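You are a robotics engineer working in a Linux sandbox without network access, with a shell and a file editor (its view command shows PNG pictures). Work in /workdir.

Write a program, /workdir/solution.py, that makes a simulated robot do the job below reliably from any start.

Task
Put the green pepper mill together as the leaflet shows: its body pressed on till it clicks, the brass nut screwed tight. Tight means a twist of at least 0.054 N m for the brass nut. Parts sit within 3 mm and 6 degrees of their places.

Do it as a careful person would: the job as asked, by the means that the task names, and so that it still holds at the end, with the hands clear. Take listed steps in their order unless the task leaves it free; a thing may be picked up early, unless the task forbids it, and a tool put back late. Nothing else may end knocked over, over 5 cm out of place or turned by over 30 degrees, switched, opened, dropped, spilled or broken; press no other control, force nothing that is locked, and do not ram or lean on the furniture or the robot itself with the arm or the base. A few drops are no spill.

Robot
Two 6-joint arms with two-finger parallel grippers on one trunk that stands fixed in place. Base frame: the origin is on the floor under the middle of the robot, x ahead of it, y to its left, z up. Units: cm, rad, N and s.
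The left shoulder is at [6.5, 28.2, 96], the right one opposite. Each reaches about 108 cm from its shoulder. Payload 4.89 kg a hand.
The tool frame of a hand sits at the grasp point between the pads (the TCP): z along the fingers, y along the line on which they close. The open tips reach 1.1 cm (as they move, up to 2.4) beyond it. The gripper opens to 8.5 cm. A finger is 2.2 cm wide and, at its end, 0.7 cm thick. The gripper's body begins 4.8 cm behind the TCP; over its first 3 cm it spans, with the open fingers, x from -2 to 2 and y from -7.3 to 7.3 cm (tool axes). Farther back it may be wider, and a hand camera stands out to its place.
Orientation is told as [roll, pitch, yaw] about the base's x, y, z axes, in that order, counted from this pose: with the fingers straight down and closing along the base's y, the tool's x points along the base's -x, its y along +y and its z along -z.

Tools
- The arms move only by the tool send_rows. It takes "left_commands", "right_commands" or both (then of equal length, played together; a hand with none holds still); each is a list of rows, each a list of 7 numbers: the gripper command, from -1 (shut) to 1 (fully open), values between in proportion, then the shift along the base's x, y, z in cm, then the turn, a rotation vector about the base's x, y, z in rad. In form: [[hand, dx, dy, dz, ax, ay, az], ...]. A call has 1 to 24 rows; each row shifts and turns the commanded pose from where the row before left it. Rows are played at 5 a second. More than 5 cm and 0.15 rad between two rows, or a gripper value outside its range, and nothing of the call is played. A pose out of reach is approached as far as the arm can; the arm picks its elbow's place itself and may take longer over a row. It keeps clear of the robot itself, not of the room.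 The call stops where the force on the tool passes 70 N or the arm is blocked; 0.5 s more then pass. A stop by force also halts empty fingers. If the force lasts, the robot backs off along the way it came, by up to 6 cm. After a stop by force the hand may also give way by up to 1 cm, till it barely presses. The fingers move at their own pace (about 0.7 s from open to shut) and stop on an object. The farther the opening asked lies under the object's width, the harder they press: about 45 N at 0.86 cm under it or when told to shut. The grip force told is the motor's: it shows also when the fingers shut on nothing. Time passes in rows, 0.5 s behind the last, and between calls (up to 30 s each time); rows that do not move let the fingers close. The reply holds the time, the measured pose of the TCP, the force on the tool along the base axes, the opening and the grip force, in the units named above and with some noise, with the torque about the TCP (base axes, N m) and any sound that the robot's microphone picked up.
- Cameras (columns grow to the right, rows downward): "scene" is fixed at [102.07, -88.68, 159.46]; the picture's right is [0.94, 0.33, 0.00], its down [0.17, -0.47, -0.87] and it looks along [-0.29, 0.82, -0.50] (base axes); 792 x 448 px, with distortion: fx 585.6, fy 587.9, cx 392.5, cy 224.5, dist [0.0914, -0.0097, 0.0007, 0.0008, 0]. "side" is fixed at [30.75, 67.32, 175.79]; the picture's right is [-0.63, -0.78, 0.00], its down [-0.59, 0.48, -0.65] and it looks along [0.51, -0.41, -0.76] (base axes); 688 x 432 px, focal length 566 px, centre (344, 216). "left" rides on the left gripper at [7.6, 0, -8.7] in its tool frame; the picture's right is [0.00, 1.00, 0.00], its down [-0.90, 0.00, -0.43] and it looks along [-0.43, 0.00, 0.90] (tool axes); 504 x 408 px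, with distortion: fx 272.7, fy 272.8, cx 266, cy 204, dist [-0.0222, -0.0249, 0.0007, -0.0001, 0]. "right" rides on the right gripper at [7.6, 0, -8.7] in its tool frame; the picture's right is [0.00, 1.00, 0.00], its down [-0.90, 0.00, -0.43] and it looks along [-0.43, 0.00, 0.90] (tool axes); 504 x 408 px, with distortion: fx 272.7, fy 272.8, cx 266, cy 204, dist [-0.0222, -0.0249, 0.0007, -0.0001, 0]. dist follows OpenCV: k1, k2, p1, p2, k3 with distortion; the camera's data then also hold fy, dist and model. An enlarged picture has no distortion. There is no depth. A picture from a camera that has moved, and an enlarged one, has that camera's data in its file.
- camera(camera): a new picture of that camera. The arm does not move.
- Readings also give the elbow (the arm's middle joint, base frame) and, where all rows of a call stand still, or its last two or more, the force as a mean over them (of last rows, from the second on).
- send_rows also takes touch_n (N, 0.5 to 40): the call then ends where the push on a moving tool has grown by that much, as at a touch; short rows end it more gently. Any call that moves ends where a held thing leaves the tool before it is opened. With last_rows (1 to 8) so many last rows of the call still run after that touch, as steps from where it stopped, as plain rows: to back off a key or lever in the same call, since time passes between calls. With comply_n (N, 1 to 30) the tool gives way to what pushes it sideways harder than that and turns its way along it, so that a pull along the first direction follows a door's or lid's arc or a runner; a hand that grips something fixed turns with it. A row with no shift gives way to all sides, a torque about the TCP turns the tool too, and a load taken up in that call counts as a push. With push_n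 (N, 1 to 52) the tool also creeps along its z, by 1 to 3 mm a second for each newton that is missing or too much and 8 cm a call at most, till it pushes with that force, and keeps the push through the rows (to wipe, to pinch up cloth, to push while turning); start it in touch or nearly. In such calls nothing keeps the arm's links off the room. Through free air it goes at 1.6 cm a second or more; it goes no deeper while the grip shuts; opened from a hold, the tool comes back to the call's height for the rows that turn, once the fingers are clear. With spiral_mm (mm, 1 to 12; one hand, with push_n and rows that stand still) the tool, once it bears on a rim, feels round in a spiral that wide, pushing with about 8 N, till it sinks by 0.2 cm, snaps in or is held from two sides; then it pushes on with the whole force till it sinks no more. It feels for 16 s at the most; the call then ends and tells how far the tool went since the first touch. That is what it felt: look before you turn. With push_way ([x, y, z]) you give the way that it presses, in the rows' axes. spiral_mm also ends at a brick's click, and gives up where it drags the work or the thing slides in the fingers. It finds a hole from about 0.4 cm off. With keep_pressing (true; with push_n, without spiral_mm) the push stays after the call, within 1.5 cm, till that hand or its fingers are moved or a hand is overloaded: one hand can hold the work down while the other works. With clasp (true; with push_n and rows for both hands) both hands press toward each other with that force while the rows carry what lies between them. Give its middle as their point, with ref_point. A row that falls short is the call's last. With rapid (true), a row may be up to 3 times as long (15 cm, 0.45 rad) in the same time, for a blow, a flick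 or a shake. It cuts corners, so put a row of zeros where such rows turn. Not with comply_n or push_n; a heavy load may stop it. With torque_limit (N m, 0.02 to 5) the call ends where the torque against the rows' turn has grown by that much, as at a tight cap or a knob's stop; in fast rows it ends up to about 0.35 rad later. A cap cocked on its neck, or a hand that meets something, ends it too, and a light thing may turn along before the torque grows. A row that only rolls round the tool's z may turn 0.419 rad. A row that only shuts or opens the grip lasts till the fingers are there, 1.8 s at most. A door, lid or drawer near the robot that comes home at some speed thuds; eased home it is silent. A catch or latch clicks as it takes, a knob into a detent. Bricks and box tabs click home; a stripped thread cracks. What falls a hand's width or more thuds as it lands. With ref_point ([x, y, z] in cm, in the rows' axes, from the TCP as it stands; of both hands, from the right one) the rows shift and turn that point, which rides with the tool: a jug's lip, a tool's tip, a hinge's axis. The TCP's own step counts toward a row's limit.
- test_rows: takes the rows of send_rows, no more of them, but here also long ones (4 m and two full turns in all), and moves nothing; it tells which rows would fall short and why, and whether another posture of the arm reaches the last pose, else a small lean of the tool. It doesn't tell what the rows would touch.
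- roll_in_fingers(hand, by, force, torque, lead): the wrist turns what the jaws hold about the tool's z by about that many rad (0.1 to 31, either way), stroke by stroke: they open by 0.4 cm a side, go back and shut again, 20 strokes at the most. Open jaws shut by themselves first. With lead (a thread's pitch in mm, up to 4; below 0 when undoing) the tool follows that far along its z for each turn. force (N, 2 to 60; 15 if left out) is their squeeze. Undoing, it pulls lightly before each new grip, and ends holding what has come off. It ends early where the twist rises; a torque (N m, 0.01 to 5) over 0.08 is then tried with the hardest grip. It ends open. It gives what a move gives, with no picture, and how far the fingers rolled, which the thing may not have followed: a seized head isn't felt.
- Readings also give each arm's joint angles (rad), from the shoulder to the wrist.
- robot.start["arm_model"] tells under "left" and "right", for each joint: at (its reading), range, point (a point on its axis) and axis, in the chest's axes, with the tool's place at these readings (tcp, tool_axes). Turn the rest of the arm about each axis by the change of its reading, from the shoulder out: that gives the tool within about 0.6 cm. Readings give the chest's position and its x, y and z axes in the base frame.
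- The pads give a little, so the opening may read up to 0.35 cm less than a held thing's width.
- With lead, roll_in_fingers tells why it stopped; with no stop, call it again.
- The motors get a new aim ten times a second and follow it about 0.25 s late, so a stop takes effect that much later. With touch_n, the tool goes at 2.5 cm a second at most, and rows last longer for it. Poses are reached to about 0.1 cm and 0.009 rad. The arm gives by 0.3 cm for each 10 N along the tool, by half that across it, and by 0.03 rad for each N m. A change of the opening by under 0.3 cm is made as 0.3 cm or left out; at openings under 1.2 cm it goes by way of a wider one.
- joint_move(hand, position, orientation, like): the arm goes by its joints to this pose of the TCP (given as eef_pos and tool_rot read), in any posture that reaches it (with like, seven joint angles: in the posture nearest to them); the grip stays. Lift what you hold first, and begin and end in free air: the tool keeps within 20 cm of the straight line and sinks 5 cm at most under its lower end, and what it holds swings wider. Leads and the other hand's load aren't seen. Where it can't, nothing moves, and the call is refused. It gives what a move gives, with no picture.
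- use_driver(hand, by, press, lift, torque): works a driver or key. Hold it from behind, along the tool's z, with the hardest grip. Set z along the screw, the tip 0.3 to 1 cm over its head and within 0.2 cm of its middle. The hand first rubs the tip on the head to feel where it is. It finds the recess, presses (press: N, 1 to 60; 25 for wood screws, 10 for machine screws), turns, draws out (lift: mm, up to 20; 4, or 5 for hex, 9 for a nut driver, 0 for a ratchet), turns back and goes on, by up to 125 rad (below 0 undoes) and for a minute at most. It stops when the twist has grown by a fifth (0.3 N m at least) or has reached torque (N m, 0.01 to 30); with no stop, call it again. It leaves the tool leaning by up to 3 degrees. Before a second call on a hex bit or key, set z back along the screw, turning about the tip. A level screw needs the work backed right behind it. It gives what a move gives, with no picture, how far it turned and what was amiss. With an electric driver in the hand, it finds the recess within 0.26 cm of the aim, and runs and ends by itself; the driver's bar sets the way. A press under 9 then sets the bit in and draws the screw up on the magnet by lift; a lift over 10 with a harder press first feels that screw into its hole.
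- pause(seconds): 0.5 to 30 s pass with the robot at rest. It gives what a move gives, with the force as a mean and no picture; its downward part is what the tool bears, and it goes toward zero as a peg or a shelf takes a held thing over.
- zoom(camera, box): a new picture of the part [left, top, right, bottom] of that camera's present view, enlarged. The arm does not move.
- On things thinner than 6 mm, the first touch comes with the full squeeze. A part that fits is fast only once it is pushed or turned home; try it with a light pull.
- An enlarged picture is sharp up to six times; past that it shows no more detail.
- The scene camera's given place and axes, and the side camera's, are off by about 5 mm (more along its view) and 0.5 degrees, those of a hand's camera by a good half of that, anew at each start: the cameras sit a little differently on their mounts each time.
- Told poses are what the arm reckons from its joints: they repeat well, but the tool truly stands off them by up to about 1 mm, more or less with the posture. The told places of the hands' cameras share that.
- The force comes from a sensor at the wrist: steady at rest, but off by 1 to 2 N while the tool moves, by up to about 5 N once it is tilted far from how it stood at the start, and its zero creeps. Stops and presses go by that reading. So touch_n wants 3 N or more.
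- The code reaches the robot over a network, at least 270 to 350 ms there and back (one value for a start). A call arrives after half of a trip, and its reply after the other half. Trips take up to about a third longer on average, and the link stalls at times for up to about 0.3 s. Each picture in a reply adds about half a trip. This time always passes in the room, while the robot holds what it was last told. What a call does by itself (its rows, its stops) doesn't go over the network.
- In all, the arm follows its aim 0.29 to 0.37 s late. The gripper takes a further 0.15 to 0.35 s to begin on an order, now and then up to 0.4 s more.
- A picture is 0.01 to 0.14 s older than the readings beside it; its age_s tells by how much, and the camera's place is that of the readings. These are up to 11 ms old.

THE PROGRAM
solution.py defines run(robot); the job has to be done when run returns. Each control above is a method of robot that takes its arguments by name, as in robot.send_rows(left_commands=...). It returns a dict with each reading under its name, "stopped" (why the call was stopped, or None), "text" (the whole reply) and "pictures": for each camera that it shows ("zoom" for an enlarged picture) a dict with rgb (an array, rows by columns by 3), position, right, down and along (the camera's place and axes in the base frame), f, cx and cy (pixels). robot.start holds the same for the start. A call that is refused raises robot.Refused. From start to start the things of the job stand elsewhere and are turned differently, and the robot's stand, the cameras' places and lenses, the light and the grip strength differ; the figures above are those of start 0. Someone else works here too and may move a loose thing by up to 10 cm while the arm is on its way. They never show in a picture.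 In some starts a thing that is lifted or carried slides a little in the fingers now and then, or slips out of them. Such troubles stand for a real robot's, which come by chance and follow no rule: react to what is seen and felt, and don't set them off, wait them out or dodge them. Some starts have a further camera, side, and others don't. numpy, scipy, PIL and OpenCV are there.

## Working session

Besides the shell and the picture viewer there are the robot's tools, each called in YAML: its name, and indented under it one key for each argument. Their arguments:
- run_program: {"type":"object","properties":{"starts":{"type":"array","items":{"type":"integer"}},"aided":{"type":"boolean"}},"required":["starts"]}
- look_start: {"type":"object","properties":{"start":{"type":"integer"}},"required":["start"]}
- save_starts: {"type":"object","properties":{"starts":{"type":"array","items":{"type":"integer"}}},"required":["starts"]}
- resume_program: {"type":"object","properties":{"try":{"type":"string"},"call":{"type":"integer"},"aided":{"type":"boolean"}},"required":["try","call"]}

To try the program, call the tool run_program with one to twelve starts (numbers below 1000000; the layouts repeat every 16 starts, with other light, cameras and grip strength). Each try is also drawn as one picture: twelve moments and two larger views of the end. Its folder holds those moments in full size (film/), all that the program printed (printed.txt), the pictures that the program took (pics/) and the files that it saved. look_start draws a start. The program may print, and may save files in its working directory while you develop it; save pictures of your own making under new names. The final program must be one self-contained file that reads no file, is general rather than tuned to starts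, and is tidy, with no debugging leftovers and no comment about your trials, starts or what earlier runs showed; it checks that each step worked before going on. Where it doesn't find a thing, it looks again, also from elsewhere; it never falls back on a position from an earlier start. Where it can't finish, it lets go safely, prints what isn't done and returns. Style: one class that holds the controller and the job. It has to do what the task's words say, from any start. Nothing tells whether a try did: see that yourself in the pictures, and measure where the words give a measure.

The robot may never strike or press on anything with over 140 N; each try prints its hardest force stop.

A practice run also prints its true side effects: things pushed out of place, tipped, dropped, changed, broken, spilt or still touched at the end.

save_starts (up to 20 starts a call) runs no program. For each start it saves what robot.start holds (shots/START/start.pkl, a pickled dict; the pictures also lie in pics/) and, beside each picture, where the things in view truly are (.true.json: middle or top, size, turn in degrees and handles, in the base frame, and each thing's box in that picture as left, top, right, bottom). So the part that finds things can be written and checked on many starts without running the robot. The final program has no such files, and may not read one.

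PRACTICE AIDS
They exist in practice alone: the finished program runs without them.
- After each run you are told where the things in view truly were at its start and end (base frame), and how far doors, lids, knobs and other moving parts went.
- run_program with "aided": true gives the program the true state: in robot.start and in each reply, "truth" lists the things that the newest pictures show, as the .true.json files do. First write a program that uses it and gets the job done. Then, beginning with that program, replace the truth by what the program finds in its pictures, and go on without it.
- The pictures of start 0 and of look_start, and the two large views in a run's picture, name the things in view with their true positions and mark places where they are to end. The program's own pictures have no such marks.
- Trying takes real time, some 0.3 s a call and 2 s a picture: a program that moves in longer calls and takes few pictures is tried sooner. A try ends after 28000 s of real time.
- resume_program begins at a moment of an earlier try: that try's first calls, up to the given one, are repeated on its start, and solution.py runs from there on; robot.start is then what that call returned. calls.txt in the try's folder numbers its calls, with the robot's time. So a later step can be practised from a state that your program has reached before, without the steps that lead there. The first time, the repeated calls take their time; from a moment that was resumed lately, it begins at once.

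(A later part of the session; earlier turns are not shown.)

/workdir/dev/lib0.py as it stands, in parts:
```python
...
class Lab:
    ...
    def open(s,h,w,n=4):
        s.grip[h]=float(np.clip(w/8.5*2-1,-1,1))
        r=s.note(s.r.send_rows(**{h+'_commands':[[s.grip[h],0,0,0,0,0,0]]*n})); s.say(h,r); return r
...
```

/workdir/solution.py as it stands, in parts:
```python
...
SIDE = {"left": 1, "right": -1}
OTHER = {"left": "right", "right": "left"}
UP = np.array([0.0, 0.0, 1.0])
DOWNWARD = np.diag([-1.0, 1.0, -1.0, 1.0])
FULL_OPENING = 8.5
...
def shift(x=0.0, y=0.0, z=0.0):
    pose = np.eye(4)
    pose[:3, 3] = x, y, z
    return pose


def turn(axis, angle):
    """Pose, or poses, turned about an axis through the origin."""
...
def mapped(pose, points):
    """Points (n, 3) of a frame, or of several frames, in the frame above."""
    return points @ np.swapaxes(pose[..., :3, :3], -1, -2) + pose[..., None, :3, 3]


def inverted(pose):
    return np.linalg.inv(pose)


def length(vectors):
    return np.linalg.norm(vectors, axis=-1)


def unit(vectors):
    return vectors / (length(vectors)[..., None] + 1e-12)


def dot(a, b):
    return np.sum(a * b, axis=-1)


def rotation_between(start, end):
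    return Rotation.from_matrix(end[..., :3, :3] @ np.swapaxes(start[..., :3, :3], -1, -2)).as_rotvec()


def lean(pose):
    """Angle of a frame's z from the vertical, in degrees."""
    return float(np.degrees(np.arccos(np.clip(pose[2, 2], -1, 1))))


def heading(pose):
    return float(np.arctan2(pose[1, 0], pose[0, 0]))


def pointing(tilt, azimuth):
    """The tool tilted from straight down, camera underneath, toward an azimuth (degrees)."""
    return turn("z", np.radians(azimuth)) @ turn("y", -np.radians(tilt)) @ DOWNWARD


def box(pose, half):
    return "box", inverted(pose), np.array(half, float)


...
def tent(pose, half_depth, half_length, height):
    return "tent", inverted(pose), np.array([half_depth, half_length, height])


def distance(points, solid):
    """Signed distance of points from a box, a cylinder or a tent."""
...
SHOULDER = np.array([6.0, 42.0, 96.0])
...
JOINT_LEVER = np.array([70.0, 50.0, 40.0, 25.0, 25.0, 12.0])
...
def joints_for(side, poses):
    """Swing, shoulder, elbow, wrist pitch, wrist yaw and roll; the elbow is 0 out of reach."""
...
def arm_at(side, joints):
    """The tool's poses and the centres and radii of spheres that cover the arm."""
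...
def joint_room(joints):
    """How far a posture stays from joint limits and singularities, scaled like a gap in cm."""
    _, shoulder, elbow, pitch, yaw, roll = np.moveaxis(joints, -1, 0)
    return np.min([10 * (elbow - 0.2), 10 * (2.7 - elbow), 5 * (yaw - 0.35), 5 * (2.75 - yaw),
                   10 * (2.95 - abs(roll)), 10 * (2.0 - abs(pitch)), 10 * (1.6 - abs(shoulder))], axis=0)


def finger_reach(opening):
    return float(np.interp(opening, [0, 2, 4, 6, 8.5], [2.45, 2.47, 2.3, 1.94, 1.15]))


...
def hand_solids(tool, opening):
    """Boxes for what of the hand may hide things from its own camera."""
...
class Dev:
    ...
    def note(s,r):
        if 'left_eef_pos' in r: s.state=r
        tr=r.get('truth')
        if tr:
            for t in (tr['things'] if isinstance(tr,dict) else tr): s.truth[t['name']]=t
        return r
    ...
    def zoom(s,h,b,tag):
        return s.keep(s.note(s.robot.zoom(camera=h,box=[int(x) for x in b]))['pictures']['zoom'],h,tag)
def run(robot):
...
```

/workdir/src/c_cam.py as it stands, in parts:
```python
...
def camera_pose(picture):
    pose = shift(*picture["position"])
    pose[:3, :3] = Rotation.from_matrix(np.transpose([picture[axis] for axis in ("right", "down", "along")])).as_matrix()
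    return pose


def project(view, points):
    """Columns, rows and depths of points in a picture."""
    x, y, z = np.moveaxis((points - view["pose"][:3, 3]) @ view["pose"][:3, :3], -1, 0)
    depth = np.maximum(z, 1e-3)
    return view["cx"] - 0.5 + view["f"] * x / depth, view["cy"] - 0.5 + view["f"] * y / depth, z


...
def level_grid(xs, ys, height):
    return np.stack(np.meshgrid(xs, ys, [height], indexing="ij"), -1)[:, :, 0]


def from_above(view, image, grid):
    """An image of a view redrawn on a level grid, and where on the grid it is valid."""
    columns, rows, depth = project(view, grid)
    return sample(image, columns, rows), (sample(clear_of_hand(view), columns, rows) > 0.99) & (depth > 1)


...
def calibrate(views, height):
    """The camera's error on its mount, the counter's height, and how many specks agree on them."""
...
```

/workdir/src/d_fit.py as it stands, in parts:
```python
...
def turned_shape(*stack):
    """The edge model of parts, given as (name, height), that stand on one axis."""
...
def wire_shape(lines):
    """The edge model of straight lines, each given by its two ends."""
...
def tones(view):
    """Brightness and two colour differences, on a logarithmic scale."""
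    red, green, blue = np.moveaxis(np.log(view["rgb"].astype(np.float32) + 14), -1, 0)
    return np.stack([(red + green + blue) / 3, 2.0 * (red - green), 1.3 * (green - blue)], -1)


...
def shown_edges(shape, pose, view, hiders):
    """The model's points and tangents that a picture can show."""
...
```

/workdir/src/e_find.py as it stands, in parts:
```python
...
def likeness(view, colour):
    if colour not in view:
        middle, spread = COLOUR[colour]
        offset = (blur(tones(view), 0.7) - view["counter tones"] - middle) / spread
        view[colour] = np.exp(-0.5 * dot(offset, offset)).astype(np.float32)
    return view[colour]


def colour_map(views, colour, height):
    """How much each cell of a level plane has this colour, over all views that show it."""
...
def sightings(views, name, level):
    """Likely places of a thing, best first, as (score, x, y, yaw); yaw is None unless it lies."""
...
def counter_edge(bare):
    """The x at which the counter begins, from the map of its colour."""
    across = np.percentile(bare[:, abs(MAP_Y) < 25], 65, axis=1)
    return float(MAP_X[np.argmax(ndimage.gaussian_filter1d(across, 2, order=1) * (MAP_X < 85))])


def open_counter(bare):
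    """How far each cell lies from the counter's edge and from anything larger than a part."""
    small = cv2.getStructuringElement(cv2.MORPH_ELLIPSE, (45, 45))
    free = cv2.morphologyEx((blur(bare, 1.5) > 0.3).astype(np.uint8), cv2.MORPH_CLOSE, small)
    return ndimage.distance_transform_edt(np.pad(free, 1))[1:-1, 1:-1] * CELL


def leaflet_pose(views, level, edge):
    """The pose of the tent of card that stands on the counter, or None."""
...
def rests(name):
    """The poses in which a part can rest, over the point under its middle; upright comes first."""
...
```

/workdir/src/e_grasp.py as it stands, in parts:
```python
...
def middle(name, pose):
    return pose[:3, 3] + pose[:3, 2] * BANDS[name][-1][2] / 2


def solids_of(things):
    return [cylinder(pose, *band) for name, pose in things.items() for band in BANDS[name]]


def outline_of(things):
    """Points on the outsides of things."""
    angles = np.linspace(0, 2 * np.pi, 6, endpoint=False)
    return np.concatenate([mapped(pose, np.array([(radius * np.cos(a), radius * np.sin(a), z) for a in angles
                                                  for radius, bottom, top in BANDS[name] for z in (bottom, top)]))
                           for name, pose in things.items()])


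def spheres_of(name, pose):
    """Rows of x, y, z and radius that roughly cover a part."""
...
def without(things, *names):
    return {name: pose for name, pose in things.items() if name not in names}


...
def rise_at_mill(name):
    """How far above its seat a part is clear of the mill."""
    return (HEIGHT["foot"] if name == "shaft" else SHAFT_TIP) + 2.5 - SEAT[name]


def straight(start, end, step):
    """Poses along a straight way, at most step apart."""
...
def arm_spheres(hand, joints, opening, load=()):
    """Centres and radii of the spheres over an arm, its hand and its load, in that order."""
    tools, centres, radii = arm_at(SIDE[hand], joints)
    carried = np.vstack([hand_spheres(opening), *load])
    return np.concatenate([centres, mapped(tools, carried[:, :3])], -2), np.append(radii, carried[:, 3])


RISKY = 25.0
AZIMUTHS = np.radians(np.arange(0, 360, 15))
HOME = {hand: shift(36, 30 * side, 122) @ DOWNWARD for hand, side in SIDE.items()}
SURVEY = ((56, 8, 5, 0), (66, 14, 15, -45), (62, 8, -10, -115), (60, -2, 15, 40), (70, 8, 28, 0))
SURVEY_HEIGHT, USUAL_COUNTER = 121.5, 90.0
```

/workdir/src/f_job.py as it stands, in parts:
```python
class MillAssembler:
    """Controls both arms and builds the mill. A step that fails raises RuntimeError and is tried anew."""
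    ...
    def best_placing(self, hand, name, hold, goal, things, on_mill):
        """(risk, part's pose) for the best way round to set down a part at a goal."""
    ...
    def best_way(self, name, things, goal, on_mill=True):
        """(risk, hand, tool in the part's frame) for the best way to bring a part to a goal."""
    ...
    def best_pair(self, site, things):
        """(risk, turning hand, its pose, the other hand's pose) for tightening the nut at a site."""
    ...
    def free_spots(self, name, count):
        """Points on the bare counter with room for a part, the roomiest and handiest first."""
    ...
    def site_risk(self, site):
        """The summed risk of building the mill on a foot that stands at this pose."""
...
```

```bash
cd /workdir && cat > src/g_move.py <<'EOF'

    def route(self, hand, goal):
        """Postures between which straight joint moves bring the tool to a pose without touching anything."""
        side, start = SIDE[hand], self.tool(hand)
        inward = unit((SHOULDER * [1, side, 1] - goal[:3, 3]) * [1, 1, 0])
        detours = [shift(*(back * inward + up * UP)) @ end @ shift(z=-out) for end in (start, goal) for back, up, out in
                   ((0, 5, 0), (0, 12, 0), (0, 22, 0), (0, 0, 8), (8, 8, 0), (8, 18, 0), (18, 22, 0), (20, 8, 0))]
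        nodes = joints_for(side, np.array([start, goal, HOME[hand], shift(18, -16 * side, 2) @ HOME[hand], *detours]))
        mixed = np.hstack([nodes[4:, :3], np.roll(nodes[4:, 3:], len(detours) // 2, 0)])
        name, held = self.held.get(hand, (None, None))
        other = OTHER[hand]
        risk = functools.partial(self.risk, hand, opening=self.opening(hand), things=without(self.things, name),
                                 load=[spheres_of(name, held)] if name else (),
                                 other=arm_spheres(other, joints_for(-side, self.tool(other)), self.opening(other)))
        if joint_room(nodes[1]) < 0.2:
            raise RuntimeError(f"the {hand} arm doesn't reach there")
        nodes = np.vstack([nodes, mixed])
        risks = risk(nodes)
        limit = max(4.0, 1.05 * risks[:2].max())
        nodes = nodes[risks <= limit]
        spans = length((nodes[:, None] - nodes) * JOINT_LEVER)
        costs, known = spans + 12.0, set()
        while True:
            totals, before = dijkstra(costs, indices=0, return_predecessors=True)
            if totals[1] > 1e6:
                raise RuntimeError(f"there is no free way for the {hand} arm")
            path = [1]
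            while path[0]:
                path.insert(0, before[path[0]])
            fresh = set(zip(path, path[1:])) - known
            if not fresh:
                return nodes[path]
            for a, b in fresh:
                risks = risk(np.linspace(nodes[a], nodes[b], 3 + int(spans[a, b] / 1.2)))
                costs[a, b] = 12 + spans[a, b] * (1 + 1.5 * risks.mean()) if risks.max() <= limit else 1e7
            known |= fresh

    # -------------------------------------------------------------- moving

    def act(self, control, **arguments):
        """Use a control of the robot, keep its readings, and notice when a part has left the fingers."""
        self.reading = getattr(self.robot, control)(**arguments)
        for hand, (name, _) in list(self.held.items()):
            if self.reading[hand + "_opening"] < 0.4 * WIDTH[name]:
                del self.held[hand]
                self.things.pop(name, None)
                raise RuntimeError(f"the {name} slipped out of the fingers")
        return self.reading

    def tool(self, hand):
        pose = shift(*(self.reading[hand + "_eef_pos"] + self.bias[hand]))
        pose[:3, :3] = Rotation.from_euler("xyz", self.reading[hand + "_tool_rot"]).as_matrix()
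        return pose @ DOWNWARD

    def opening(self, hand):
        return round(float(self.reading[hand + "_opening"]), 1)

    def send(self, hand, steps, **limits):
        """Play steps (shift and turn) with the grip as it is; tells whether they ran to their end."""
        rows = [[2 * self.asked[hand] / FULL_OPENING - 1, *map(float, step)] for step in steps]
        return not any(self.act("send_rows", **{hand + "_commands": rows[k:k + 24]}, **limits)["stopped"]
                       for k in range(0, len(rows), 24))

    def follow(self, hand, poses, **limits):
        steps = np.hstack([np.diff(poses[:, :3, 3], axis=0), rotation_between(poses[:-1], poses[1:])])
        return self.send(hand, steps, **limits)

    def slide(self, hand, goal, step=1.5, **limits):
        """Move the tool straight to a pose; tells whether it got there."""
        return self.follow(hand, straight(self.tool(hand), goal, step), **limits)

    def go(self, hand, goal):
        """Move the tool to a pose, round whatever is in the way."""
        postures = self.route(hand, goal)
        for start, end in zip(postures, postures[1:]):
            for count in itertools.count(2):
                poses = arm_at(SIDE[hand], np.linspace(start, end, count))[0]
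                if (length(np.diff(poses[:, :3, 3], axis=0)).max() < 3.5
                        and length(rotation_between(poses[:-1], poses[1:])).max() < 0.13):
                    break
            if not self.follow(hand, poses):
                raise RuntimeError(f"the {hand} arm was stopped: {self.reading['stopped']}")

    def set_opening(self, hand, width):
        if abs(width - self.asked[hand]) > 0.01:
            self.asked[hand] = min(width, FULL_OPENING)
            self.send(hand, np.zeros((1, 6)))

    def park(self, hand):
        if length(self.tool(hand)[:3, 3] - HOME[hand][:3, 3]) > 3:
            self.go(hand, HOME[hand])
EOF
cat > src/h_look.py <<'EOF'

    # ------------------------------------------------------------- looking

    def in_picture(self, hand, tools, points):
        """Pixel places, in the hand camera's own picture, of points seen from tool poses."""
        lens = self.robot.start["pictures"][hand]
        seen = mapped(self.mount[hand] @ inverted(tools), points)
        slopes = np.clip(seen[..., :2] / np.maximum(seen[..., 2:], 1), -1.1, 1.1)
        squared, (k1, k2) = dot(slopes, slopes)[..., None], (lens.get("dist") or (0, 0))[:2]
        return slopes * (1 + k1 * squared + k2 * squared ** 2) * lens["f"] + [lens["cx"], lens["cy"]]

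    def picture_size(self, hand):
        return np.array(self.robot.start["pictures"][hand]["rgb"].shape[1::-1])

    def load_solids(self, hand, tool):
        return [solid for name, held in [self.held.get(hand, (None, None))] if name
                for solid in solids_of({name: tool @ held})]

    def look(self, hand, things=None, margin=0.8):
        """A picture from a hand's camera, enlarged to some things or else of all that it sees."""
        size = self.picture_size(hand)
        centre = half = size / 2
        if things:
            points = outline_of(things)
            pixels = self.in_picture(hand, self.tool(hand), np.vstack([points + margin * way for way in np.eye(3)]
                                                                      + [points - margin * way for way in np.eye(3)]))
            low, high = np.clip(pixels.min(0), 0, size), np.clip(pixels.max(0), 0, size)
            half = half * np.clip(max((high - low) / size), 1 / 6, 1)
            centre = np.clip((low + high) / 2, half, size - half)
        picture = self.robot.zoom(camera=hand, box=np.round([*(centre - half), *(centre + half)]).astype(int).tolist())
        picture = picture["pictures"]["zoom"]
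        view = {key: picture[key] for key in ("rgb", "f", "cx", "cy")}
        view.update(told=camera_pose(picture), opening=self.opening(hand))
        self.correct(hand, view)
        self.bias[hand] = view["tool"][:3, 3] - self.reading[hand + "_eef_pos"]
        return view

    def correct(self, hand, view):
        """Give a view the camera's true pose, as far as it is known."""
        pose = shift(z=self.height_error[hand]) @ view["told"] @ self.camera_error[hand]
        tool = pose @ self.mount[hand]
        view.update(pose=pose, tool=tool, hiders=hand_solids(tool, view["opening"]) + self.load_solids(hand, tool))
        view["counter tones"] = self.counter_tones.get(hand)

    def visibility(self, hand, tool, targets):
        """The share of the targets' outsides that a hand's camera would see from a tool pose."""
        points = outline_of(targets)
        pixels = self.in_picture(hand, tool, points)
        seen = ((pixels > 8) & (pixels < self.picture_size(hand) - 8)).all(-1)
        eye = (tool @ inverted(self.mount[hand]))[:3, 3]
        lines = points[:, None] + (eye - points)[:, None] * np.linspace(0.03, 0.9, 36)[:, None]
        others = without(self.things, *targets, *(name for name, _ in self.held.values()))
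        for solid in hand_solids(tool, self.opening(hand)) + self.load_solids(hand, tool) + solids_of(others) + self.furniture:
            seen &= distance(lines, solid).min(1) > 0
        return seen.mean()

    def go_to_see(self, hand, targets, near, ranges=(24, 30), unlike=None):
        """Bring the camera to where it sees the targets well, close to a tool pose and away from a view."""
        points = outline_of(targets)
        centre = (points.min(0) + points.max(0)) / 2
        stances = [near - shift(*near[:3, 3]) + np.eye(4)]
        stances += [pointing(tilt, azimuth) for tilt in (0, 20, 40) for azimuth in range(0, 360, 30)]
        sights = [inverted(self.mount[hand]) @ shift(*(far * unit(np.array([across, down, 1]))))
                  for far in ranges for across in (-0.4, 0, 0.4) for down in (0.15, 0.4)]
        tools = np.array([shift(*centre) @ stance @ shift(*-sight[:3, 3]) for stance in stances for sight in sights])
        joints = joints_for(SIDE[hand], tools)
        name, held = self.held.get(hand, (None, None))
        costs = length((joints - joints_for(SIDE[hand], near)) * JOINT_LEVER) + 60 * length(rotation_between(tools, near))
        costs += 25 * self.risk(hand, joints, self.opening(hand), without(self.things, name),
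                                load=[spheres_of(name, held)] if name else ())
        if unlike is not None:
            eyes = (tools @ inverted(self.mount[hand]))[:, :3, 3]
            costs += 400 * np.maximum(0.55 - length(unit(eyes - centre) - unit(unlike["pose"][:3, 3] - centre)), 0)
        best = (400.0, None)
        for k in np.argsort(costs):
            if costs[k] < best[0]:
                best = min(best, (costs[k] + 150 * (1 - self.visibility(hand, tools[k], targets)), k))
        if best[1] is None:
            raise RuntimeError(f"the {hand} hand finds no place to look from")
        self.go(hand, tools[best[1]])

    def overview(self, hand):
        """Pictures of the whole counter from above."""
        views = []
        for x, y, tilt, azimuth in SURVEY:
            self.go(hand, shift(x, y * SIDE[hand], SURVEY_HEIGHT) @ pointing(tilt, azimuth * SIDE[hand]))
            views.append(self.look(hand))
        return views

    def calibrate_hand(self, hand):
        """Find how the camera sits, from the counter's grain and from the open fingers."""
        self.park(OTHER[hand])
        self.set_opening(hand, FULL_OPENING)
        views = self.overview(hand)
        self.camera_error[hand], level, agreeing = calibrate(views, self.level)
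        if agreeing < 40:
            self.camera_error[hand], level = np.eye(4), self.level
        elif not self.counter_tones:
            self.level = level
        self.height_error[hand] = self.level - level
        grid = level_grid(np.arange(68, 88, 0.5), np.arange(-20, 20, 0.5), self.level)
        self.counter_tones[hand] = np.median(np.concatenate(
            [values[valid] for values, valid in (from_above(view, tones(view), grid) for view in views)]), 0)
        tool = self.tool(hand)
        fingers = self.look(hand, {"foot": tool @ shift(z=-2)}, margin=2.5)
        found, support = fit(wire_shape(PAD_LINES), fingers["tool"], [dict(fingers, hiders=())], (0.4, 0.4, 0.4, 0, 0, 0))
        found = found if support > 0.5 else tool
        found[:3, :3] = tool[:3, :3]
        self.mount[hand] = inverted(fingers["pose"]) @ found
        for view in views:
            self.correct(hand, view)
        return views

    def take_stock(self):
        """Map the counter and find every part."""
        views = [view for hand in ("right", "left") for view in self.calibrate_hand(hand)]
        bare = colour_map(views, "counter", self.level)
        self.edge, self.free_counter = counter_edge(bare), open_counter(bare)
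        self.counter = [box(shift(self.edge + 39, 0, self.level / 2), (40, 200, self.level / 2))]
        self.furniture = [box(shift(self.edge + back + 20, 0, self.level), (20, 200, height))
                          for back, height in ((28, 9), (38, 30))]
        leaflet = leaflet_pose(views, self.level, self.edge)
        if leaflet is not None:
            self.furniture.append(tent(leaflet, *LEAFLET))
        for _, x, y, _ in sightings(views, "rack", self.level)[:1]:
            self.things["rack"] = shift(x, y, self.level)
        missing = [name for name in ("shaft", "body", "top", "foot", "guide", "ring", "nut", "spring")
                   if not self.identify("left", name, views)]
        for name in missing:
            self.find(name)

    def fit_part(self, name, pose, views, reach, tipping=0.0):
        """(pose, support) of a part near a pose; it stays at rest unless it may tip."""
        turning = 0.25 * reach if 10 < lean(pose) < 170 or name == "shaft" else 0.0
        return fit(turned_shape((name, 0.0)), pose, views, (reach, reach, 0.1 + tipping, tipping, tipping, turning),
                   shift(*middle(name, pose)), solids_of(without(self.things, name, "rack")))

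    def guesses(self, name, views):
        """For each place where a part may be, the poses that it may have there."""
        for _, x, y, yaw in sightings(views, name, self.level):
            lying = [rest for rest in rests(name) if 10 < lean(rest) < 170]
            if yaw is not None:
                poses = [turn("z", way) @ rest for rest in lying for way in (yaw, yaw + np.pi)]
            elif name == "shaft":
                poses = [shift(z=SHAFT_IN_RACK) @ turn("z", way) for way in np.radians([0, 22, 45, 67])]
            else:
                poses = [rest for rest in rests(name) if not 10 < lean(rest) < 170]
                poses += [turn("z", way) @ rest for rest in lying for way in AZIMUTHS[::2] if name != "body"]
            point = np.array([x, y, self.level + 1])
            taken = solids_of(without(self.things, name, "rack")) + self.furniture[2:]
            if x > self.edge - 2 and all(distance(point, solid) > 0 for solid in taken):
                yield [shift(x, y, self.level) @ pose for pose in poses]

    def identify(self, hand, name, views):
        """Look closely at the places where overviews show a part's colour; tells whether the part is there."""
        best = (None, 0.0)
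        for poses in self.guesses(name, views):
            target = {name: poses[0]}
            if self.visibility(hand, self.tool(hand), target) < 0.75:
                self.go_to_see(hand, target, self.tool(hand), ranges=(38, 44))
            view = self.look(hand, target, margin=2.0)
            for count, pose in enumerate(poses):
                pose, support = self.fit_part(name, pose, [view], 0.8 if name == "body" else 0.5)
                best = max(best, (pose, support + 0.05 * (lean(pose) < 10)), key=lambda guess: guess[1])
                if count and best[1] > SURE and name != "shaft":
                    break
            if best[1] > SURE:
                break
        if best[1] > LIKELY:
            self.things[name] = best[0]
        return best[1] > LIKELY

    def find(self, name):
        """Search the counter for a part, with either hand."""
        for hand in sorted(SIDE, key=lambda hand: -self.tool(hand)[0, 3]):
            self.park(OTHER[hand])
            if self.identify(hand, name, self.overview(hand)):
                return
        raise RuntimeError(f"the {name} is nowhere to be seen")

    def track(self, hand, name, views, reach):
        """Add a picture of a loose part to those taken of it, and update its pose."""
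        views.append(self.look(hand, {name: self.things[name]}, margin=0.5 + reach))
        tipping = 0.1 * (self.is_on_mill(name, self.things[name]))
        pose, support = self.fit_part(name, self.things[name], views, reach, tipping)
        if self.fit_part(name, pose, views[-1:], 0.02)[1] < FAINT:
            del self.things[name]
            raise RuntimeError(f"the {name} isn't where it was")
        self.things[name] = pose

    def is_on_mill(self, name, pose):
        return bool(self.built) and name != "foot" and length((middle(name, pose) - self.things["foot"][:3, 3])[:2]) < 2

    def mill(self):
        return {name: self.things[name] for name in self.built}

    def track_mill(self, hand, views, reach):
        """Add a picture of the mill to those taken of it, and update its pose."""
        views.append(self.look(hand, self.mill(), margin=0.3 + reach))
        shape = turned_shape(*((name, SEAT[name]) for name in self.built))
        others = without(self.things, *self.built, *(name for name, _ in self.held.values()))
        pose, support = fit(shape, self.things["foot"], views, (reach, reach, 0.1, 0, 0, 0.2 * ("shaft" in self.built)),
                            hiders=solids_of(others))
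        if support < FAINT:
            raise RuntimeError("the mill isn't where it was")
        self.things.update({name: pose @ shift(z=SEAT[name]) for name in self.built})

    def locate_mill(self, hand, near):
        """Measure the mill's place from two sides."""
        views = []
        for reach in (0.5, 0.2):
            self.go_to_see(hand, self.mill(), near, unlike=views[0] if views else None)
            self.track_mill(hand, views, reach)
        return views

    def check_hold(self, hand):
        """See whether the held part has slid in the fingers, and if so how it sits now."""
        name, held = self.held[hand]
        view = self.look(hand, {name: self.tool(hand) @ held}, margin=0.8)
        view["hiders"] = hand_solids(view["tool"], view["opening"])
        contact = view["tool"] @ shift(z=finger_reach(WIDTH[name]) - 0.8)
        (same, kept), (slid, moved) = (
            fit(turned_shape((name, 0.0)), view["tool"] @ held, [view], spread, contact, solids_of(self.mill()))
            for spread in ((0.015, 0.03, 0.015, 0.003, 0.003, 0.003), (0.35, 0.04, 0.35, 0.02, 0.2, 0.02)))
        self.held[hand] = name, inverted(view["tool"]) @ (slid if moved > kept + 0.08 else same)
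        return moved > kept + 0.08
EOF
cat > src/i_steps.py <<'EOF'

    # ------------------------------------------------------------ handling

    def pick(self, hand, name, hold):
        """Take a loose part with the tool at hold in the part's frame, and lift it."""
        self.park(OTHER[hand])
        self.set_opening(hand, WIDTH[name] + SLACK)
        ready, views = hold @ shift(z=-BACK_OFF), []
        self.go_to_see(hand, {name: self.things[name]}, self.things[name] @ ready, ranges=(20, 26))
        self.track(hand, name, views, 0.6)
        self.go(hand, self.things[name] @ ready)
        self.track(hand, name, views, 0.3)
        self.slide(hand, self.things[name] @ ready)
        if not self.slide(hand, self.things[name] @ hold, 0.5, touch_n=6):
            raise RuntimeError(f"the hand met something on its way to the {name}")
        self.track(hand, name, views, 0.1)
        self.slide(hand, self.things[name] @ hold)
        self.set_opening(hand, 0.0)
        if abs(self.opening(hand) - WIDTH[name]) > 0.45:
            del self.things[name]
            raise RuntimeError(f"the fingers didn't get the {name}")
        held = inverted(self.tool(hand)) @ self.things[name]
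        self.held[hand] = name, shift(y=-middle(name, held)[1]) @ held
        self.check_hold(hand)
        rise = SHAFT_TIP + 2.5 + self.level - self.things[name][2, 3] if self.is_on_mill(name, self.things[name]) else 4
        self.slide(hand, shift(z=rise) @ self.tool(hand))

    def lower(self, hand, goal, careful):
        """Lower the held part to a pose until it touches; gives how far above the pose it stopped."""
        name, held = self.held[hand]
        tool = goal @ inverted(held)
        for height, step in (*careful, (-0.3, 0.12)):
            if height < self.tool(hand)[2, 3] - tool[2, 3]:
                if not self.slide(hand, shift(z=height) @ tool, step, touch_n=4):
                    break
        return (self.tool(hand) @ held)[2, 3] - goal[2, 3]

    def release(self, hand):
        """Open the fingers and draw the hand back."""
        name, held = self.held.pop(hand)
        self.things[name] = self.tool(hand) @ held
        self.set_opening(hand, WIDTH[name] + SLACK)
        self.slide(hand, self.tool(hand) @ shift(z=-BACK_OFF))

    def put_down(self, hand, goal):
        """Set the held part on the counter."""
        self.check_hold(hand)
        name, held = self.held[hand]
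        risk, goal = self.best_placing(hand, name, inverted(held), goal, self.things, False)
        if risk >= RISKY:
            raise RuntimeError(f"the {name} can't be set down there")
        self.go(hand, shift(z=4) @ goal @ inverted(held))
        self.check_hold(hand)
        self.lower(hand, goal, [(0.8, 0.5)])
        self.release(hand)
        self.things[name] = goal
        self.track(hand, name, [], 0.3)

    def put_on(self, hand):
        """Lower the held part to its seat on the mill."""
        self.check_hold(hand)
        name, held = self.held[hand]
        risk, seat = self.best_placing(hand, name, inverted(held), self.things["foot"] @ shift(z=SEAT[name]), self.things, True)
        if risk >= RISKY:
            raise RuntimeError(f"the {name} can't be put on as it is held")
        yaw, rise = heading(seat), rise_at_mill(name)

        def goal(ahead=0.0, aside=0.0, twist=0.0):
            return (shift(*self.things["foot"][:3, 3]) @ turn("z", yaw) @ shift(ahead, aside, SEAT[name])
                    @ turn("z", twist))

        views = self.locate_mill(hand, shift(z=rise) @ seat @ inverted(held))
        self.go(hand, shift(z=rise) @ goal() @ inverted(held))
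        self.check_hold(hand)
        self.slide(hand, shift(z=rise) @ goal() @ inverted(self.held[hand][1]))
        careful = [(rise - 2, 0.5), (max(rise - 5, 1.5), 0.15), (1.5, 0.5)]
        for offset in TWISTS if name == "top" else NUDGES:
            short = self.lower(hand, goal(*offset), careful)
            if short < 0.3:
                return self.release(hand)
            self.slide(hand, shift(z=0.4) @ self.tool(hand))
            self.check_hold(hand)
        raise RuntimeError(f"the {name} stays {short:.1f} cm above its seat")

    def is_seated(self, hand, name):
        """Look whether a part that was let go on the mill sits in its place; it counts as built if so."""
        seat = shift(*self.things["foot"][:3, 3]) @ turn("z", heading(self.things[name])) @ shift(z=SEAT[name])
        pose, support = self.fit_part(name, seat, [self.look(hand, {name: seat})], 0.1, tipping=0.02 if name == "shaft" else 0.06)
        if support < FAINT or lean(pose) > 5 or length(middle(name, pose) - middle(name, seat)) > 0.4:
            return False
        self.built.append(name)
        if name == "shaft":
            self.things["foot"] = seat @ shift(z=-SEAT[name])
        self.things[name] = self.things["foot"] @ shift(z=SEAT[name])
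        return True

    # ------------------------------------------------------------- the job

    def place_foot(self):
        """Leave the foot where it stands if the mill can be built there, or else move it to a better site."""
        if "foot" not in self.things:
            self.find("foot")
        best = (self.site_risk(self.things["foot"]) - 3, None, None, None)
        for spot in self.free_spots("foot", 16):
            risk, hand, hold = self.best_way("foot", self.things, shift(*spot), on_mill=False)
            if hand:
                best = min(best, (risk + self.site_risk(shift(*spot)), hand, hold, shift(*spot)), key=lambda way: way[0])
        _, hand, hold, site = best
        if hand:
            self.pick(hand, "foot", hold)
            self.put_down(hand, site)
        self.built = ["foot"]

    def set_aside(self, name):
        """Move a part to where a hand can take it as the mill needs."""
        seat = self.things["foot"] @ shift(z=SEAT[name])
        best = (RISKY, None, None, None)
        for spot in self.free_spots(name, 8):
            risk, hand, hold = self.best_way(name, self.things, shift(*spot), on_mill=False)
            if risk < best[0]:
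                risk += self.best_way(name, dict(self.things, **{name: shift(*spot)}), seat)[0]
                best = min(best, (risk, hand, hold, shift(*spot)), key=lambda way: way[0])
        _, hand, hold, spot = best
        if not hand:
            raise RuntimeError(f"no hand can get at the {name}")
        self.pick(hand, name, hold)
        self.put_down(hand, spot)

    def add(self, name):
        """Bring a part to its seat on the mill."""
        if name not in self.things:
            self.find(name)
        seat = self.things["foot"] @ shift(z=SEAT[name])
        if not self.best_way(name, self.things, seat)[1]:
            self.set_aside(name)
        _, hand, hold = self.best_way(name, self.things, seat)
        if not hand:
            raise RuntimeError(f"the {name} can't be brought to the mill")
        self.pick(hand, name, hold)
        self.put_on(hand)
        if not self.is_seated(hand, name):
            raise RuntimeError(f"the {name} doesn't sit right")

    def press_body(self):
        """Press on the body's rim with two fingertips until it clicks."""
        opening = 3.3
        press = shift(z=SEAT["body"] + HEIGHT["body"] + finger_reach(opening)) @ turn("z", AZIMUTHS) @ DOWNWARD
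        options = []
        for hand in SIDE:
            joints = joints_for(SIDE[hand], shift(*self.things["foot"][:3, 3]) @ np.array([press, shift(z=8) @ press]))
            risks = self.risk(hand, joints, opening, without(self.things, *self.built)).max(0)
            travel = length((joints[1] - joints_for(SIDE[hand], self.tool(hand))) * JOINT_LEVER)
            options += [(cost, hand, k) for k, cost in enumerate(risks + 0.004 * travel)]
        _, hand, k = min(options)
        self.park(OTHER[hand])
        self.set_opening(hand, opening)
        self.go_to_see(hand, self.mill(), shift(*self.things["foot"][:3, 3] + 8 * UP) @ press[k])
        self.track_mill(hand, [], 0.4)
        pose = shift(*self.things["foot"][:3, 3]) @ press[k]
        self.go(hand, shift(z=8) @ pose)
        self.slide(hand, shift(z=0.6) @ pose, 0.5, touch_n=5)
        self.slide(hand, shift(z=-0.4) @ pose, 0.12, touch_n=4)
        on_rim = abs(self.tool(hand)[2, 3] - pose[2, 3]) < 0.5
        clicked = on_rim and any(self.push(hand, force) for force in (32, 42))
        self.slide(hand, shift(z=8) @ pose)
        if not clicked:
            raise RuntimeError("the body didn't click")

    def push(self, hand, force):
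        self.send(hand, np.zeros((12, 6)), push_n=force)
        return "snap" in self.reading["text"]

    def tighten(self):
        """Hold the top with one hand and screw the nut down with the other."""
        site = shift(*self.things["foot"][:3, 3])
        _, hand, over, hold = self.best_pair(site, self.things)
        if not hand:
            raise RuntimeError("the two hands can't both reach the mill")
        over, hold, holder = inverted(site) @ over, inverted(site) @ hold, OTHER[hand]
        self.park(hand)
        self.set_opening(holder, FULL_OPENING - 1)
        self.locate_mill(holder, site @ hold @ shift(z=-BACK_OFF))
        hold = shift(*self.things["foot"][:3, 3]) @ hold
        self.go(holder, hold @ shift(z=-BACK_OFF))
        if not self.slide(holder, hold, 0.5, touch_n=6):
            raise RuntimeError("the hand met something on its way to the top")
        self.set_opening(holder, 0.0)
        if abs(self.opening(holder) - WIDTH["top"]) > 0.45:
            raise RuntimeError("the fingers didn't get the top")
        self.set_opening(hand, WIDTH["nut"] + SLACK)
        self.screw_nut(hand, over)
        self.set_opening(holder, FULL_OPENING - 1)
        self.slide(holder, self.tool(holder) @ shift(z=-BACK_OFF))

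    def screw_nut(self, hand, over):
        over = shift(*self.things["foot"][:3, 3]) @ over
        self.go(hand, over @ shift(z=-4))
        views, nut = [], self.things["nut"]
        for way in (4, 0):
            self.slide(hand, shift(*(nut - self.things["nut"])[:3, 3]) @ over @ shift(z=-way), 0.5, touch_n=5)
            views.append(self.look(hand, {"nut": nut}))
            nut = self.fit_part("nut", nut, views, 0.2)[0]
        self.slide(hand, shift(*(nut - self.things["nut"])[:3, 3]) @ over)
        for _ in range(3):
            reply = self.act("roll_in_fingers", hand=hand, by=31.0, force=15, torque=0.08, lead=PITCH)
            print(reply["text"][-200:])
            if "twist" in reply["text"]:
                break
        self.set_opening(hand, 0.0)
        for k in range(12):
            self.send(hand, [[0, 0, 0, 0, 0, -0.06]] + [[0] * 6] * 3)
            print(self.reading[hand + "_torque"], self.reading[hand + "_wrist_force"])
            if self.reading[hand + "_torque"][2] > 0.1:
                break
        self.send(hand, [[0, 0, 0, 0, 0, 0.06]] * 4)
        self.set_opening(hand, WIDTH["nut"] + SLACK)
        self.slide(hand, self.tool(hand) @ shift(z=-BACK_OFF))

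    def recover(self):
        """After a failed step: set down what is held, and draw the hands back."""
        raise SystemExit

    def attempt(self, step, *arguments):
        for _ in range(5):
            try:
                return step(*arguments)
            except RuntimeError as trouble:
                print(f"Trouble: {trouble}.")
                self.recover()
        raise RuntimeError("no attempt is left")

    def assemble(self):
        self.attempt(self.take_stock)
        self.attempt(self.place_foot)
        for name in ORDER:
            self.attempt(self.add, name)
            if name == "body":
                self.attempt(self.press_body)
        self.attempt(self.tighten)
        for hand in SIDE:
            self.park(hand)


def run(robot):
    MillAssembler(robot).assemble()
EOF
cat >> src/e_grasp.py <<'EOF'
SURE, LIKELY, FAINT = 0.62, 0.45, 0.3
NUDGES = ((0, 0), (0, 0), (0.1, 0), (-0.1, 0), (0, 0.1), (0, -0.1))
TWISTS = tuple((0, 0, np.radians(angle)) for angle in (0, 22, 45, -22, 10, -35))
PITCH = 0.7
EOF
cat > dev/addon.py <<'EOF'

# ---- development add-on
import pickle, time, traceback
np.set_printoptions(precision=2, suppress=True, linewidth=200)
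TRUE_NAME={'mill foot':'foot','mill shaft':'shaft','grinding ring':'ring','mill spring':'spring','green mill body':'body','shaft guide':'guide','green mill top':'top','brass nut':'nut','shaft rack':'rack'}
LOG=[]; TRUTH={}; FITS=[]
def P(*a): print(*a,flush=True)
_fit=fit
def fit(shape,pose,views,spread,pivot=None,hiders=()):
    out=_fit(shape,pose,views,spread,pivot,hiders)
    FITS.append(out[1])
    v=views[-1]
    if 'idx' in v:
        pts=shown_edges(shape,out[0],v,hiders)[0]; c,r,_=project(v,pts)
        e=LOG[v['idx']]
        if out[1]>=e.get('support',-1)-.0: e['support']=out[1]; e['edge']=np.c_[c,r].astype(np.float32)
    return out
class Spy:
    def __init__(s,robot): s._r=robot; s.start=robot.start; s.Refused=robot.Refused; s.n=0
    def __getattr__(s,k):
        f=getattr(s._r,k)
        def g(**a):
            r=f(**a); s.n+=1
            tr=r.get('truth')
            if tr:
                for t in (tr['things'] if isinstance(tr,dict) else tr):
                    if t['name'] in TRUE_NAME: TRUTH[TRUE_NAME[t['name']]]=dict(t,n=s.n)
            if 'heard' in r['text']: P('      heard',r['text'].split('heard')[1][:60].split('\n')[0])
            if r.get('stopped') and 'touch' not in r['stopped'] and 'push' not in r['stopped']: P('      stopped',k,r['stopped'][:150])
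            return r
        return g
class Dev(MillAssembler):
    tag=''
    def T(s): return f"[{s.robot.n}|{s.reading['t']:.0f}]"
    def err(s,name,pose=None):
        t=TRUTH.get(name)
        if not t: return ''
        pose=s.things.get(name) if pose is None else pose
        if pose is None: return f"true {t['centre']}"
        return f"err{middle(name,pose)-t['centre']} lean {lean(pose):.0f}/{t.get('tilt')}"+('' if t['n']==s.robot.n else ' (old)')
    def look(s,hand,things=None,margin=.8):
        v=super().look(hand,things,margin); v['idx']=len(LOG)
        LOG.append(dict({k:v[k] for k in ('f','cx','cy','told','pose','tool','opening','counter tones')},jpg=cv2.imencode('.png',v['rgb'])[1],hand=hand,n=s.robot.n,tag=traceback.extract_stack()[-2].name+' '+','.join(things or ()),truth=dict(TRUTH),things=dict(s.things),held=dict(s.held),built=list(s.built)))
        return v
    def identify(s,hand,name,views):
        del FITS[:]; n=len(LOG); ok=super().identify(hand,name,views)
        P(s.T(),'identify',name,ok,f'#{n}+{len(LOG)-n}',np.sort(FITS)[::-1][:3],s.err(name)); return ok
    def track(s,hand,name,views,reach):
        del FITS[:]
        try: super().track(hand,name,views,reach)
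        finally: P('    track',f'#{len(LOG)-1}',np.array(FITS),s.err(name))
    def track_mill(s,hand,views,reach):
        del FITS[:]; b=s.things['foot']
        try: super().track_mill(hand,views,reach)
        finally: P('    mill',f'#{len(LOG)-1}',np.array(FITS),'moved',(s.things['foot']-b)[:3,3],s.err('foot'))
    def check_hold(s,hand):
        del FITS[:]; b=s.held[hand][1]; r=super().check_hold(hand); n,a=s.held[hand]
        P('    hold',f'#{len(LOG)-1}',np.array(FITS),'SLID' if r else '',middle(n,a)-middle(n,b),f'{np.degrees(length(rotation_between(a,b))):.1f}',s.err(n,s.tool(hand)@a)); return r
    def pick(s,hand,name,hold):
        t=s.things[name]@hold
        P(s.T(),'pick',name,hand,f'tilt {180-lean(hold):.0f} world {180-lean(t):.0f}',t[:3,3]); super().pick(hand,name,hold); P('    opening',s.reading[hand+'_opening'],s.reading[hand+'_grip_force'])
    def lower(s,hand,goal,careful):
        r=super().lower(hand,goal,careful); P('  ',s.T(),f'lowered, short {r:.2f}',s.reading[hand+'_wrist_force'],goal[:3,3]); return r
    def is_seated(s,hand,name):
        del FITS[:]; r=super().is_seated(hand,name); P('  ',s.T(),'seated',name,r,f'#{len(LOG)-1}',np.array(FITS),s.err(name)); return r
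    def attempt(s,step,*a):
        P(s.T(),'==',step.__name__,*a); r=super().attempt(step,*a)
        pickle.dump({k:v for k,v in s.__dict__.items() if k not in('robot','reading')},open(f'state{s.robot.n}.pkl','wb')); return r
def run(robot):
    job=Dev(Spy(robot))
    try: job.assemble()
    except SystemExit: traceback.print_exc(limit=-3)
    finally: pickle.dump(LOG,open('log.pkl','wb'))
EOF
cat > build.sh <<'EOF'
#!/bin/bash
cd /workdir; cat src/[a-z]_*.py > solution.py
[ "$1" = dev ] && cat dev/addon.py >> solution.py
python -c "import ast;ast.parse(open('/workdir/solution.py').read())" && wc -l solution.py
EOF
chmod +x build.sh; sed -i "/print(round(scores.max/d" src/e_find.py; ./build.sh dev; python - <<'EOF'
import pickle,numpy as np
for s in range(0,16,5):
    st=pickle.load(open(f'/workdir/shots/{s}/start.pkl','rb'))
    print({k:(v if k!='rgb' else v.shape) for k,v in st['pictures']['left'].items()}, type(st['left_eef_pos']))
EOF
grep -h -o "heard.*" runs/*/printed.txt | sort | uniq -c; python -m pyflakes solution.py 2>&1 | head
```

```text
1496 solution.py
{'position': array([ 39.67,  29.99, 128.46]), 'right': array([ 2.9e-03,  1.0e+00, -5.0e-04]), 'down': array([ 0.9021, -0.0023,  0.4317]), 'along': array([ 0.4317, -0.0017, -0.9021]), 'f': 272.7, 'cx': 266.0, 'cy': 204.0, 'fy': 272.8, 'dist': array([-0.0222, -0.0249,  0.0007, -0.0001,  0.    ]), 'model': 'radial', 'age_s': 0.092, 'rgb': (408, 504, 3)} <class 'list'>
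{'position': array([ 45.3 ,  18.44, 127.89]), 'right': array([1.2e-03, 1.0e+00, 7.0e-04]), 'down': array([ 0.9027, -0.0013,  0.4302]), 'along': array([ 4.302e-01,  1.000e-04, -9.027e-01]), 'f': 272.7, 'cx': 266.0, 'cy': 204.0, 'fy': 272.8, 'dist': array([-0.0222, -0.0249,  0.0007, -0.0001,  0.    ]), 'model': 'radial', 'age_s': 0.027, 'rgb': (408, 504, 3)} <class 'list'>
{'position': array([ 50.03,  23.02, 124.81]), 'right': array([-0.0017,  1.    , -0.0019]), 'down': array([0.9023, 0.0024, 0.4312]), 'along': array([ 0.4312, -0.001 , -0.9023]), 'f': 272.7, 'cx': 266.0, 'cy': 204.0, 'fy': 272.8, 'dist': array([-0.0222, -0.0249,  0.0007, -0.0001,  0.    ]), 'model': 'radial', 'age_s': 0.028, 'rgb': (408, 504, 3)} <class 'list'>
{'position': array([ 30.1 ,   8.88, 130.88]), 'right': array([ 4.0e-04,  1.0e+00, -1.4e-03]), 'down': array([9.027e-01, 3.000e-04, 4.302e-01]), 'along': array([ 0.4302, -0.0015, -0.9027]), 'f': 272.7, 'cx': 266.0, 'cy': 204.0, 'fy': 272.8, 'dist': array([-0.0222, -0.0249,  0.0007, -0.0001,  0.    ]), 'model': 'radial', 'age_s': 0.129, 'rgb': (408, 504, 3)} <class 'list'>
      1 heard: snap
python3.13: No module named pyflakes
```

```bash
cd /workdir && sed -i 's/(lens.get("dist") or (0, 0))\[:2\]/lens.get("dist", (0, 0))[:2]/' src/h_look.py && ./build.sh dev
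```

```text
1496 solution.py
```

run_program:
  starts: [1,10]
  aided: true

```text
start 1: the program ran to its end; ended at 143 s after 73 calls; force stops 0; side effects: none; picture: runs/017_start1/film.png
truly, at the start (base frame, cm): mill foot middle [71.3, 0.0, 91.3], turned -156.0 degrees; mill shaft middle [75.5, -10.0, 99.7], turned -90.0 degrees; grinding ring middle [73.6, -17.8, 90.9], turned -76.0 degrees; mill spring middle [64.6, -3.7, 91.2], turned -131.0 degrees; shaft guide middle [61.8, -9.8, 91.3], turned 154.0 degrees; green mill top middle [72.0, 11.0, 92.2], turned -32.0 degrees; green mill body middle [56.5, 17.5, 92.7], turned -53.0 degrees; brass nut middle [60.1, -16.7, 90.8], turned -128.0 degrees; dish cloth middle [66.7, -33.2, 90.1], its own corners [[54.6, -20.8, 90.3], [54.1, -44.5, 90.1], [78.0, -45.1, 90.1], [78.5, -21.4, 90.1]], 100% lying open; shaft rack middle [75.5, -10.0, 90.9], turned -90.0 degrees; leaflet middle [65.2, 46.9, 103.3], turned -88.0 degrees
truly, at the end (base frame, cm): mill foot middle [71.3, 0.0, 91.3], turned -156.0 degrees; mill shaft middle [75.5, -10.0, 99.7], turned -90.0 degrees; grinding ring middle [73.6, -17.8, 90.9], turned -76.0 degrees; mill spring middle [64.6, -3.7, 91.2], turned -131.0 degrees; shaft guide middle [61.8, -9.8, 91.3], turned 154.0 degrees; green mill top middle [72.0, 11.0, 92.2], turned -32.0 degrees; green mill body middle [56.5, 17.5, 92.7], turned -53.0 degrees; brass nut middle [60.1, -16.7, 90.8], turned -128.0 degrees; leaflet middle [65.2, 46.9, 103.3], turned -88.0 degrees
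truly, parts that move: salt mill nut turns from 0 (shut) to 180 (open) degrees: 0 at the start, 0 to 0 on the way, 0 at the end; salt mill head turns from 0 (shut) to 360 (open) degrees: 0 at the start, 0 to 0 on the way, 0 at the end
[0|0] == take_stock
[32|61] identify shaft False #12+5 [0.13 0.13 0.13] true [75.5, -10.0, 99.7]
[34|65] identify body True #17+1 [0.77 0.4 ] err[ 0.05 -0.08  0.19] lean 91/91
[35|65] identify top True #18+1 [0.75 0.2 ] err[-0.08 -0.15  0.3 ] lean 0/0
[36|65] identify foot True #19+1 [0.72 0.36] err[-0.04 -0.14  0.19] lean 0/0
[37|65] identify guide True #20+1 [0.78 0.47] err[-0.08 -0.07  0.22] lean 0/0
[40|72] identify ring True #21+1 [0.89 0.6 ] err[-0.13 -0.05  0.22] lean 0/0
[41|72] identify nut True #22+1 [0.76 0.57] err[ 0.02 -0.04  0.15] lean 0/0
[43|76] identify spring True #23+1 [0.68 0.68] err[ 0.08 -0.12  0.1 ] lean 0/0
[57|104] identify shaft False #29+1 [0.08 0.05 0.05] true [75.5, -10.0, 99.7]
[73|142] identify shaft False #35+1 [0.11 0.1  0.1 ] true [75.5, -10.0, 99.7]
Trouble: the shaft is nowhere to be seen.
Traceback (most recent call last):
  File "solution.py", line 1404, in attempt
    return step(*arguments)
  File "solution.py", line 1082, in take_stock
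    self.find(name)
    ~~~~~~~~~^^^^^^
  File "solution.py", line 1131, in find
    raise RuntimeError(f"the {name} is nowhere to be seen")
RuntimeError: the shaft is nowhere to be seen

During handling of the above exception, another exception occurred:

Traceback (most recent call last):
  File "solution.py", line 1490, in attempt
    P(s.T(),'==',step.__name__,*a); r=super().attempt(step,*a)
                                      ~~~~~~~~~~~~~~~^^^^^^^^^
  File "solution.py", line 1407, in attempt
    self.recover()
    ~~~~~~~~~~~~^^
  File "solution.py", line 1399, in recover
    raise SystemExit
SystemExit

start 10: the program ran to its end; ended at 114 s after 65 calls; force stops 0; side effects: none; picture: runs/017_start10/film.png
truly, at the start (base frame, cm): mill foot middle [63.8, -3.9, 91.3], turned 6.0 degrees; mill shaft middle [79.4, -3.7, 99.7], turned -109.0 degrees; grinding ring middle [62.1, 15.1, 90.9], turned 112.0 degrees; mill spring middle [66.5, -18.5, 91.2], turned 66.0 degrees; shaft guide middle [64.1, 3.9, 91.3], turned 87.0 degrees; green mill top middle [71.9, 13.9, 92.2], turned 121.0 degrees; green mill body middle [80.0, 14.0, 95.6], turned -90.0 degrees; brass nut middle [74.1, 5.2, 90.8], turned -17.0 degrees; leaflet middle [71.4, 42.8, 103.3], turned -88.0 degrees; shaft rack middle [79.4, -3.7, 90.9], turned -109.0 degrees; salt mill nut middle [98.0, 39.0, 108.4], turned to 0.0 degrees (shut 0.0, open 180.0); salt mill head middle [98.0, 39.0, 105.2], turned to 0.0 degrees (shut 0.0, open 360.0)
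truly, at the end (base frame, cm): mill foot middle [63.8, -3.9, 91.3], turned 6.0 degrees; mill shaft middle [79.4, -3.7, 99.7], turned -109.0 degrees; grinding ring middle [62.1, 15.1, 90.9], turned 112.0 degrees; mill spring middle [66.5, -18.5, 91.2], turned 66.0 degrees; shaft guide middle [64.1, 3.9, 91.3], turned 87.0 degrees; green mill top middle [71.9, 13.9, 92.2], turned 121.0 degrees; green mill body middle [80.0, 14.0, 95.6], turned -90.0 degrees; brass nut middle [74.1, 5.2, 90.8], turned -17.0 degrees; leaflet middle [71.4, 42.8, 103.3], turned -88.0 degrees
truly, parts that move: salt mill nut turns from 0 (shut) to 180 (open) degrees: 0 at the start, 0 to 0 on the way, 0 at the end; salt mill head turns from 0 (shut) to 360 (open) degrees: 0 at the start, 0 to 0 on the way, 0 at the end
[0|0] == take_stock
[29|52] identify shaft False #12+3 [0.12 0.12 0.11] true [79.4, -3.7, 99.7]
[32|52] identify body True #15+3 [0.74 0.27 0.21] err[0.11 0.02 0.08] lean 0/0
[33|52] identify top True #18+1 [0.74 0.23] err[-0.04 -0.1   0.22] lean 0/0
[34|52] identify foot True #19+1 [0.8  0.48] err[ 0.03 -0.08  0.15] lean 0/0
[35|52] identify guide True #20+1 [0.8  0.51] err[-0.01 -0.09  0.14] lean 0/0
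[38|63] identify ring True #21+1 [0.83 0.52] err[ 0.   -0.03  0.15] lean 0/0
[39|63] identify nut True #22+1 [0.7  0.48] err[0.28 0.06 0.03] lean 0/0
[40|63] identify spring True #23+1 [0.72 0.72] err[-0.09  0.03  0.25] lean 0/0
[50|82] identify shaft False #29+0 [] true [79.4, -3.7, 99.7]
[65|114] identify shaft False #34+1 [0.05 0.05 0.04] true [79.4, -3.7, 99.7]
Trouble: the shaft is nowhere to be seen.
Traceback (most recent call last):
  File "solution.py", line 1404, in attempt
    return step(*arguments)
  File "solution.py", line 1082, in take_stock
    self.find(name)
    ~~~~~~~~~^^^^^^
  File "solution.py", line 1131, in find
    raise RuntimeError(f"the {name} is nowhere to be seen")
RuntimeError: the shaft is nowhere to be seen

During handling of the above exception, another exception occurred:

Traceback (most recent call last):
  File "solution.py", line 1490, in attempt
    P(s.T(),'==',step.__name__,*a); r=super().attempt(step,*a)
                                      ~~~~~~~~~~~~~~~^^^^^^^^^
  File "solution.py", line 1407, in attempt
    self.recover()
    ~~~~~~~~~~~~^^
  File "solution.py", line 1399, in recover
    raise SystemExit
SystemExit
```

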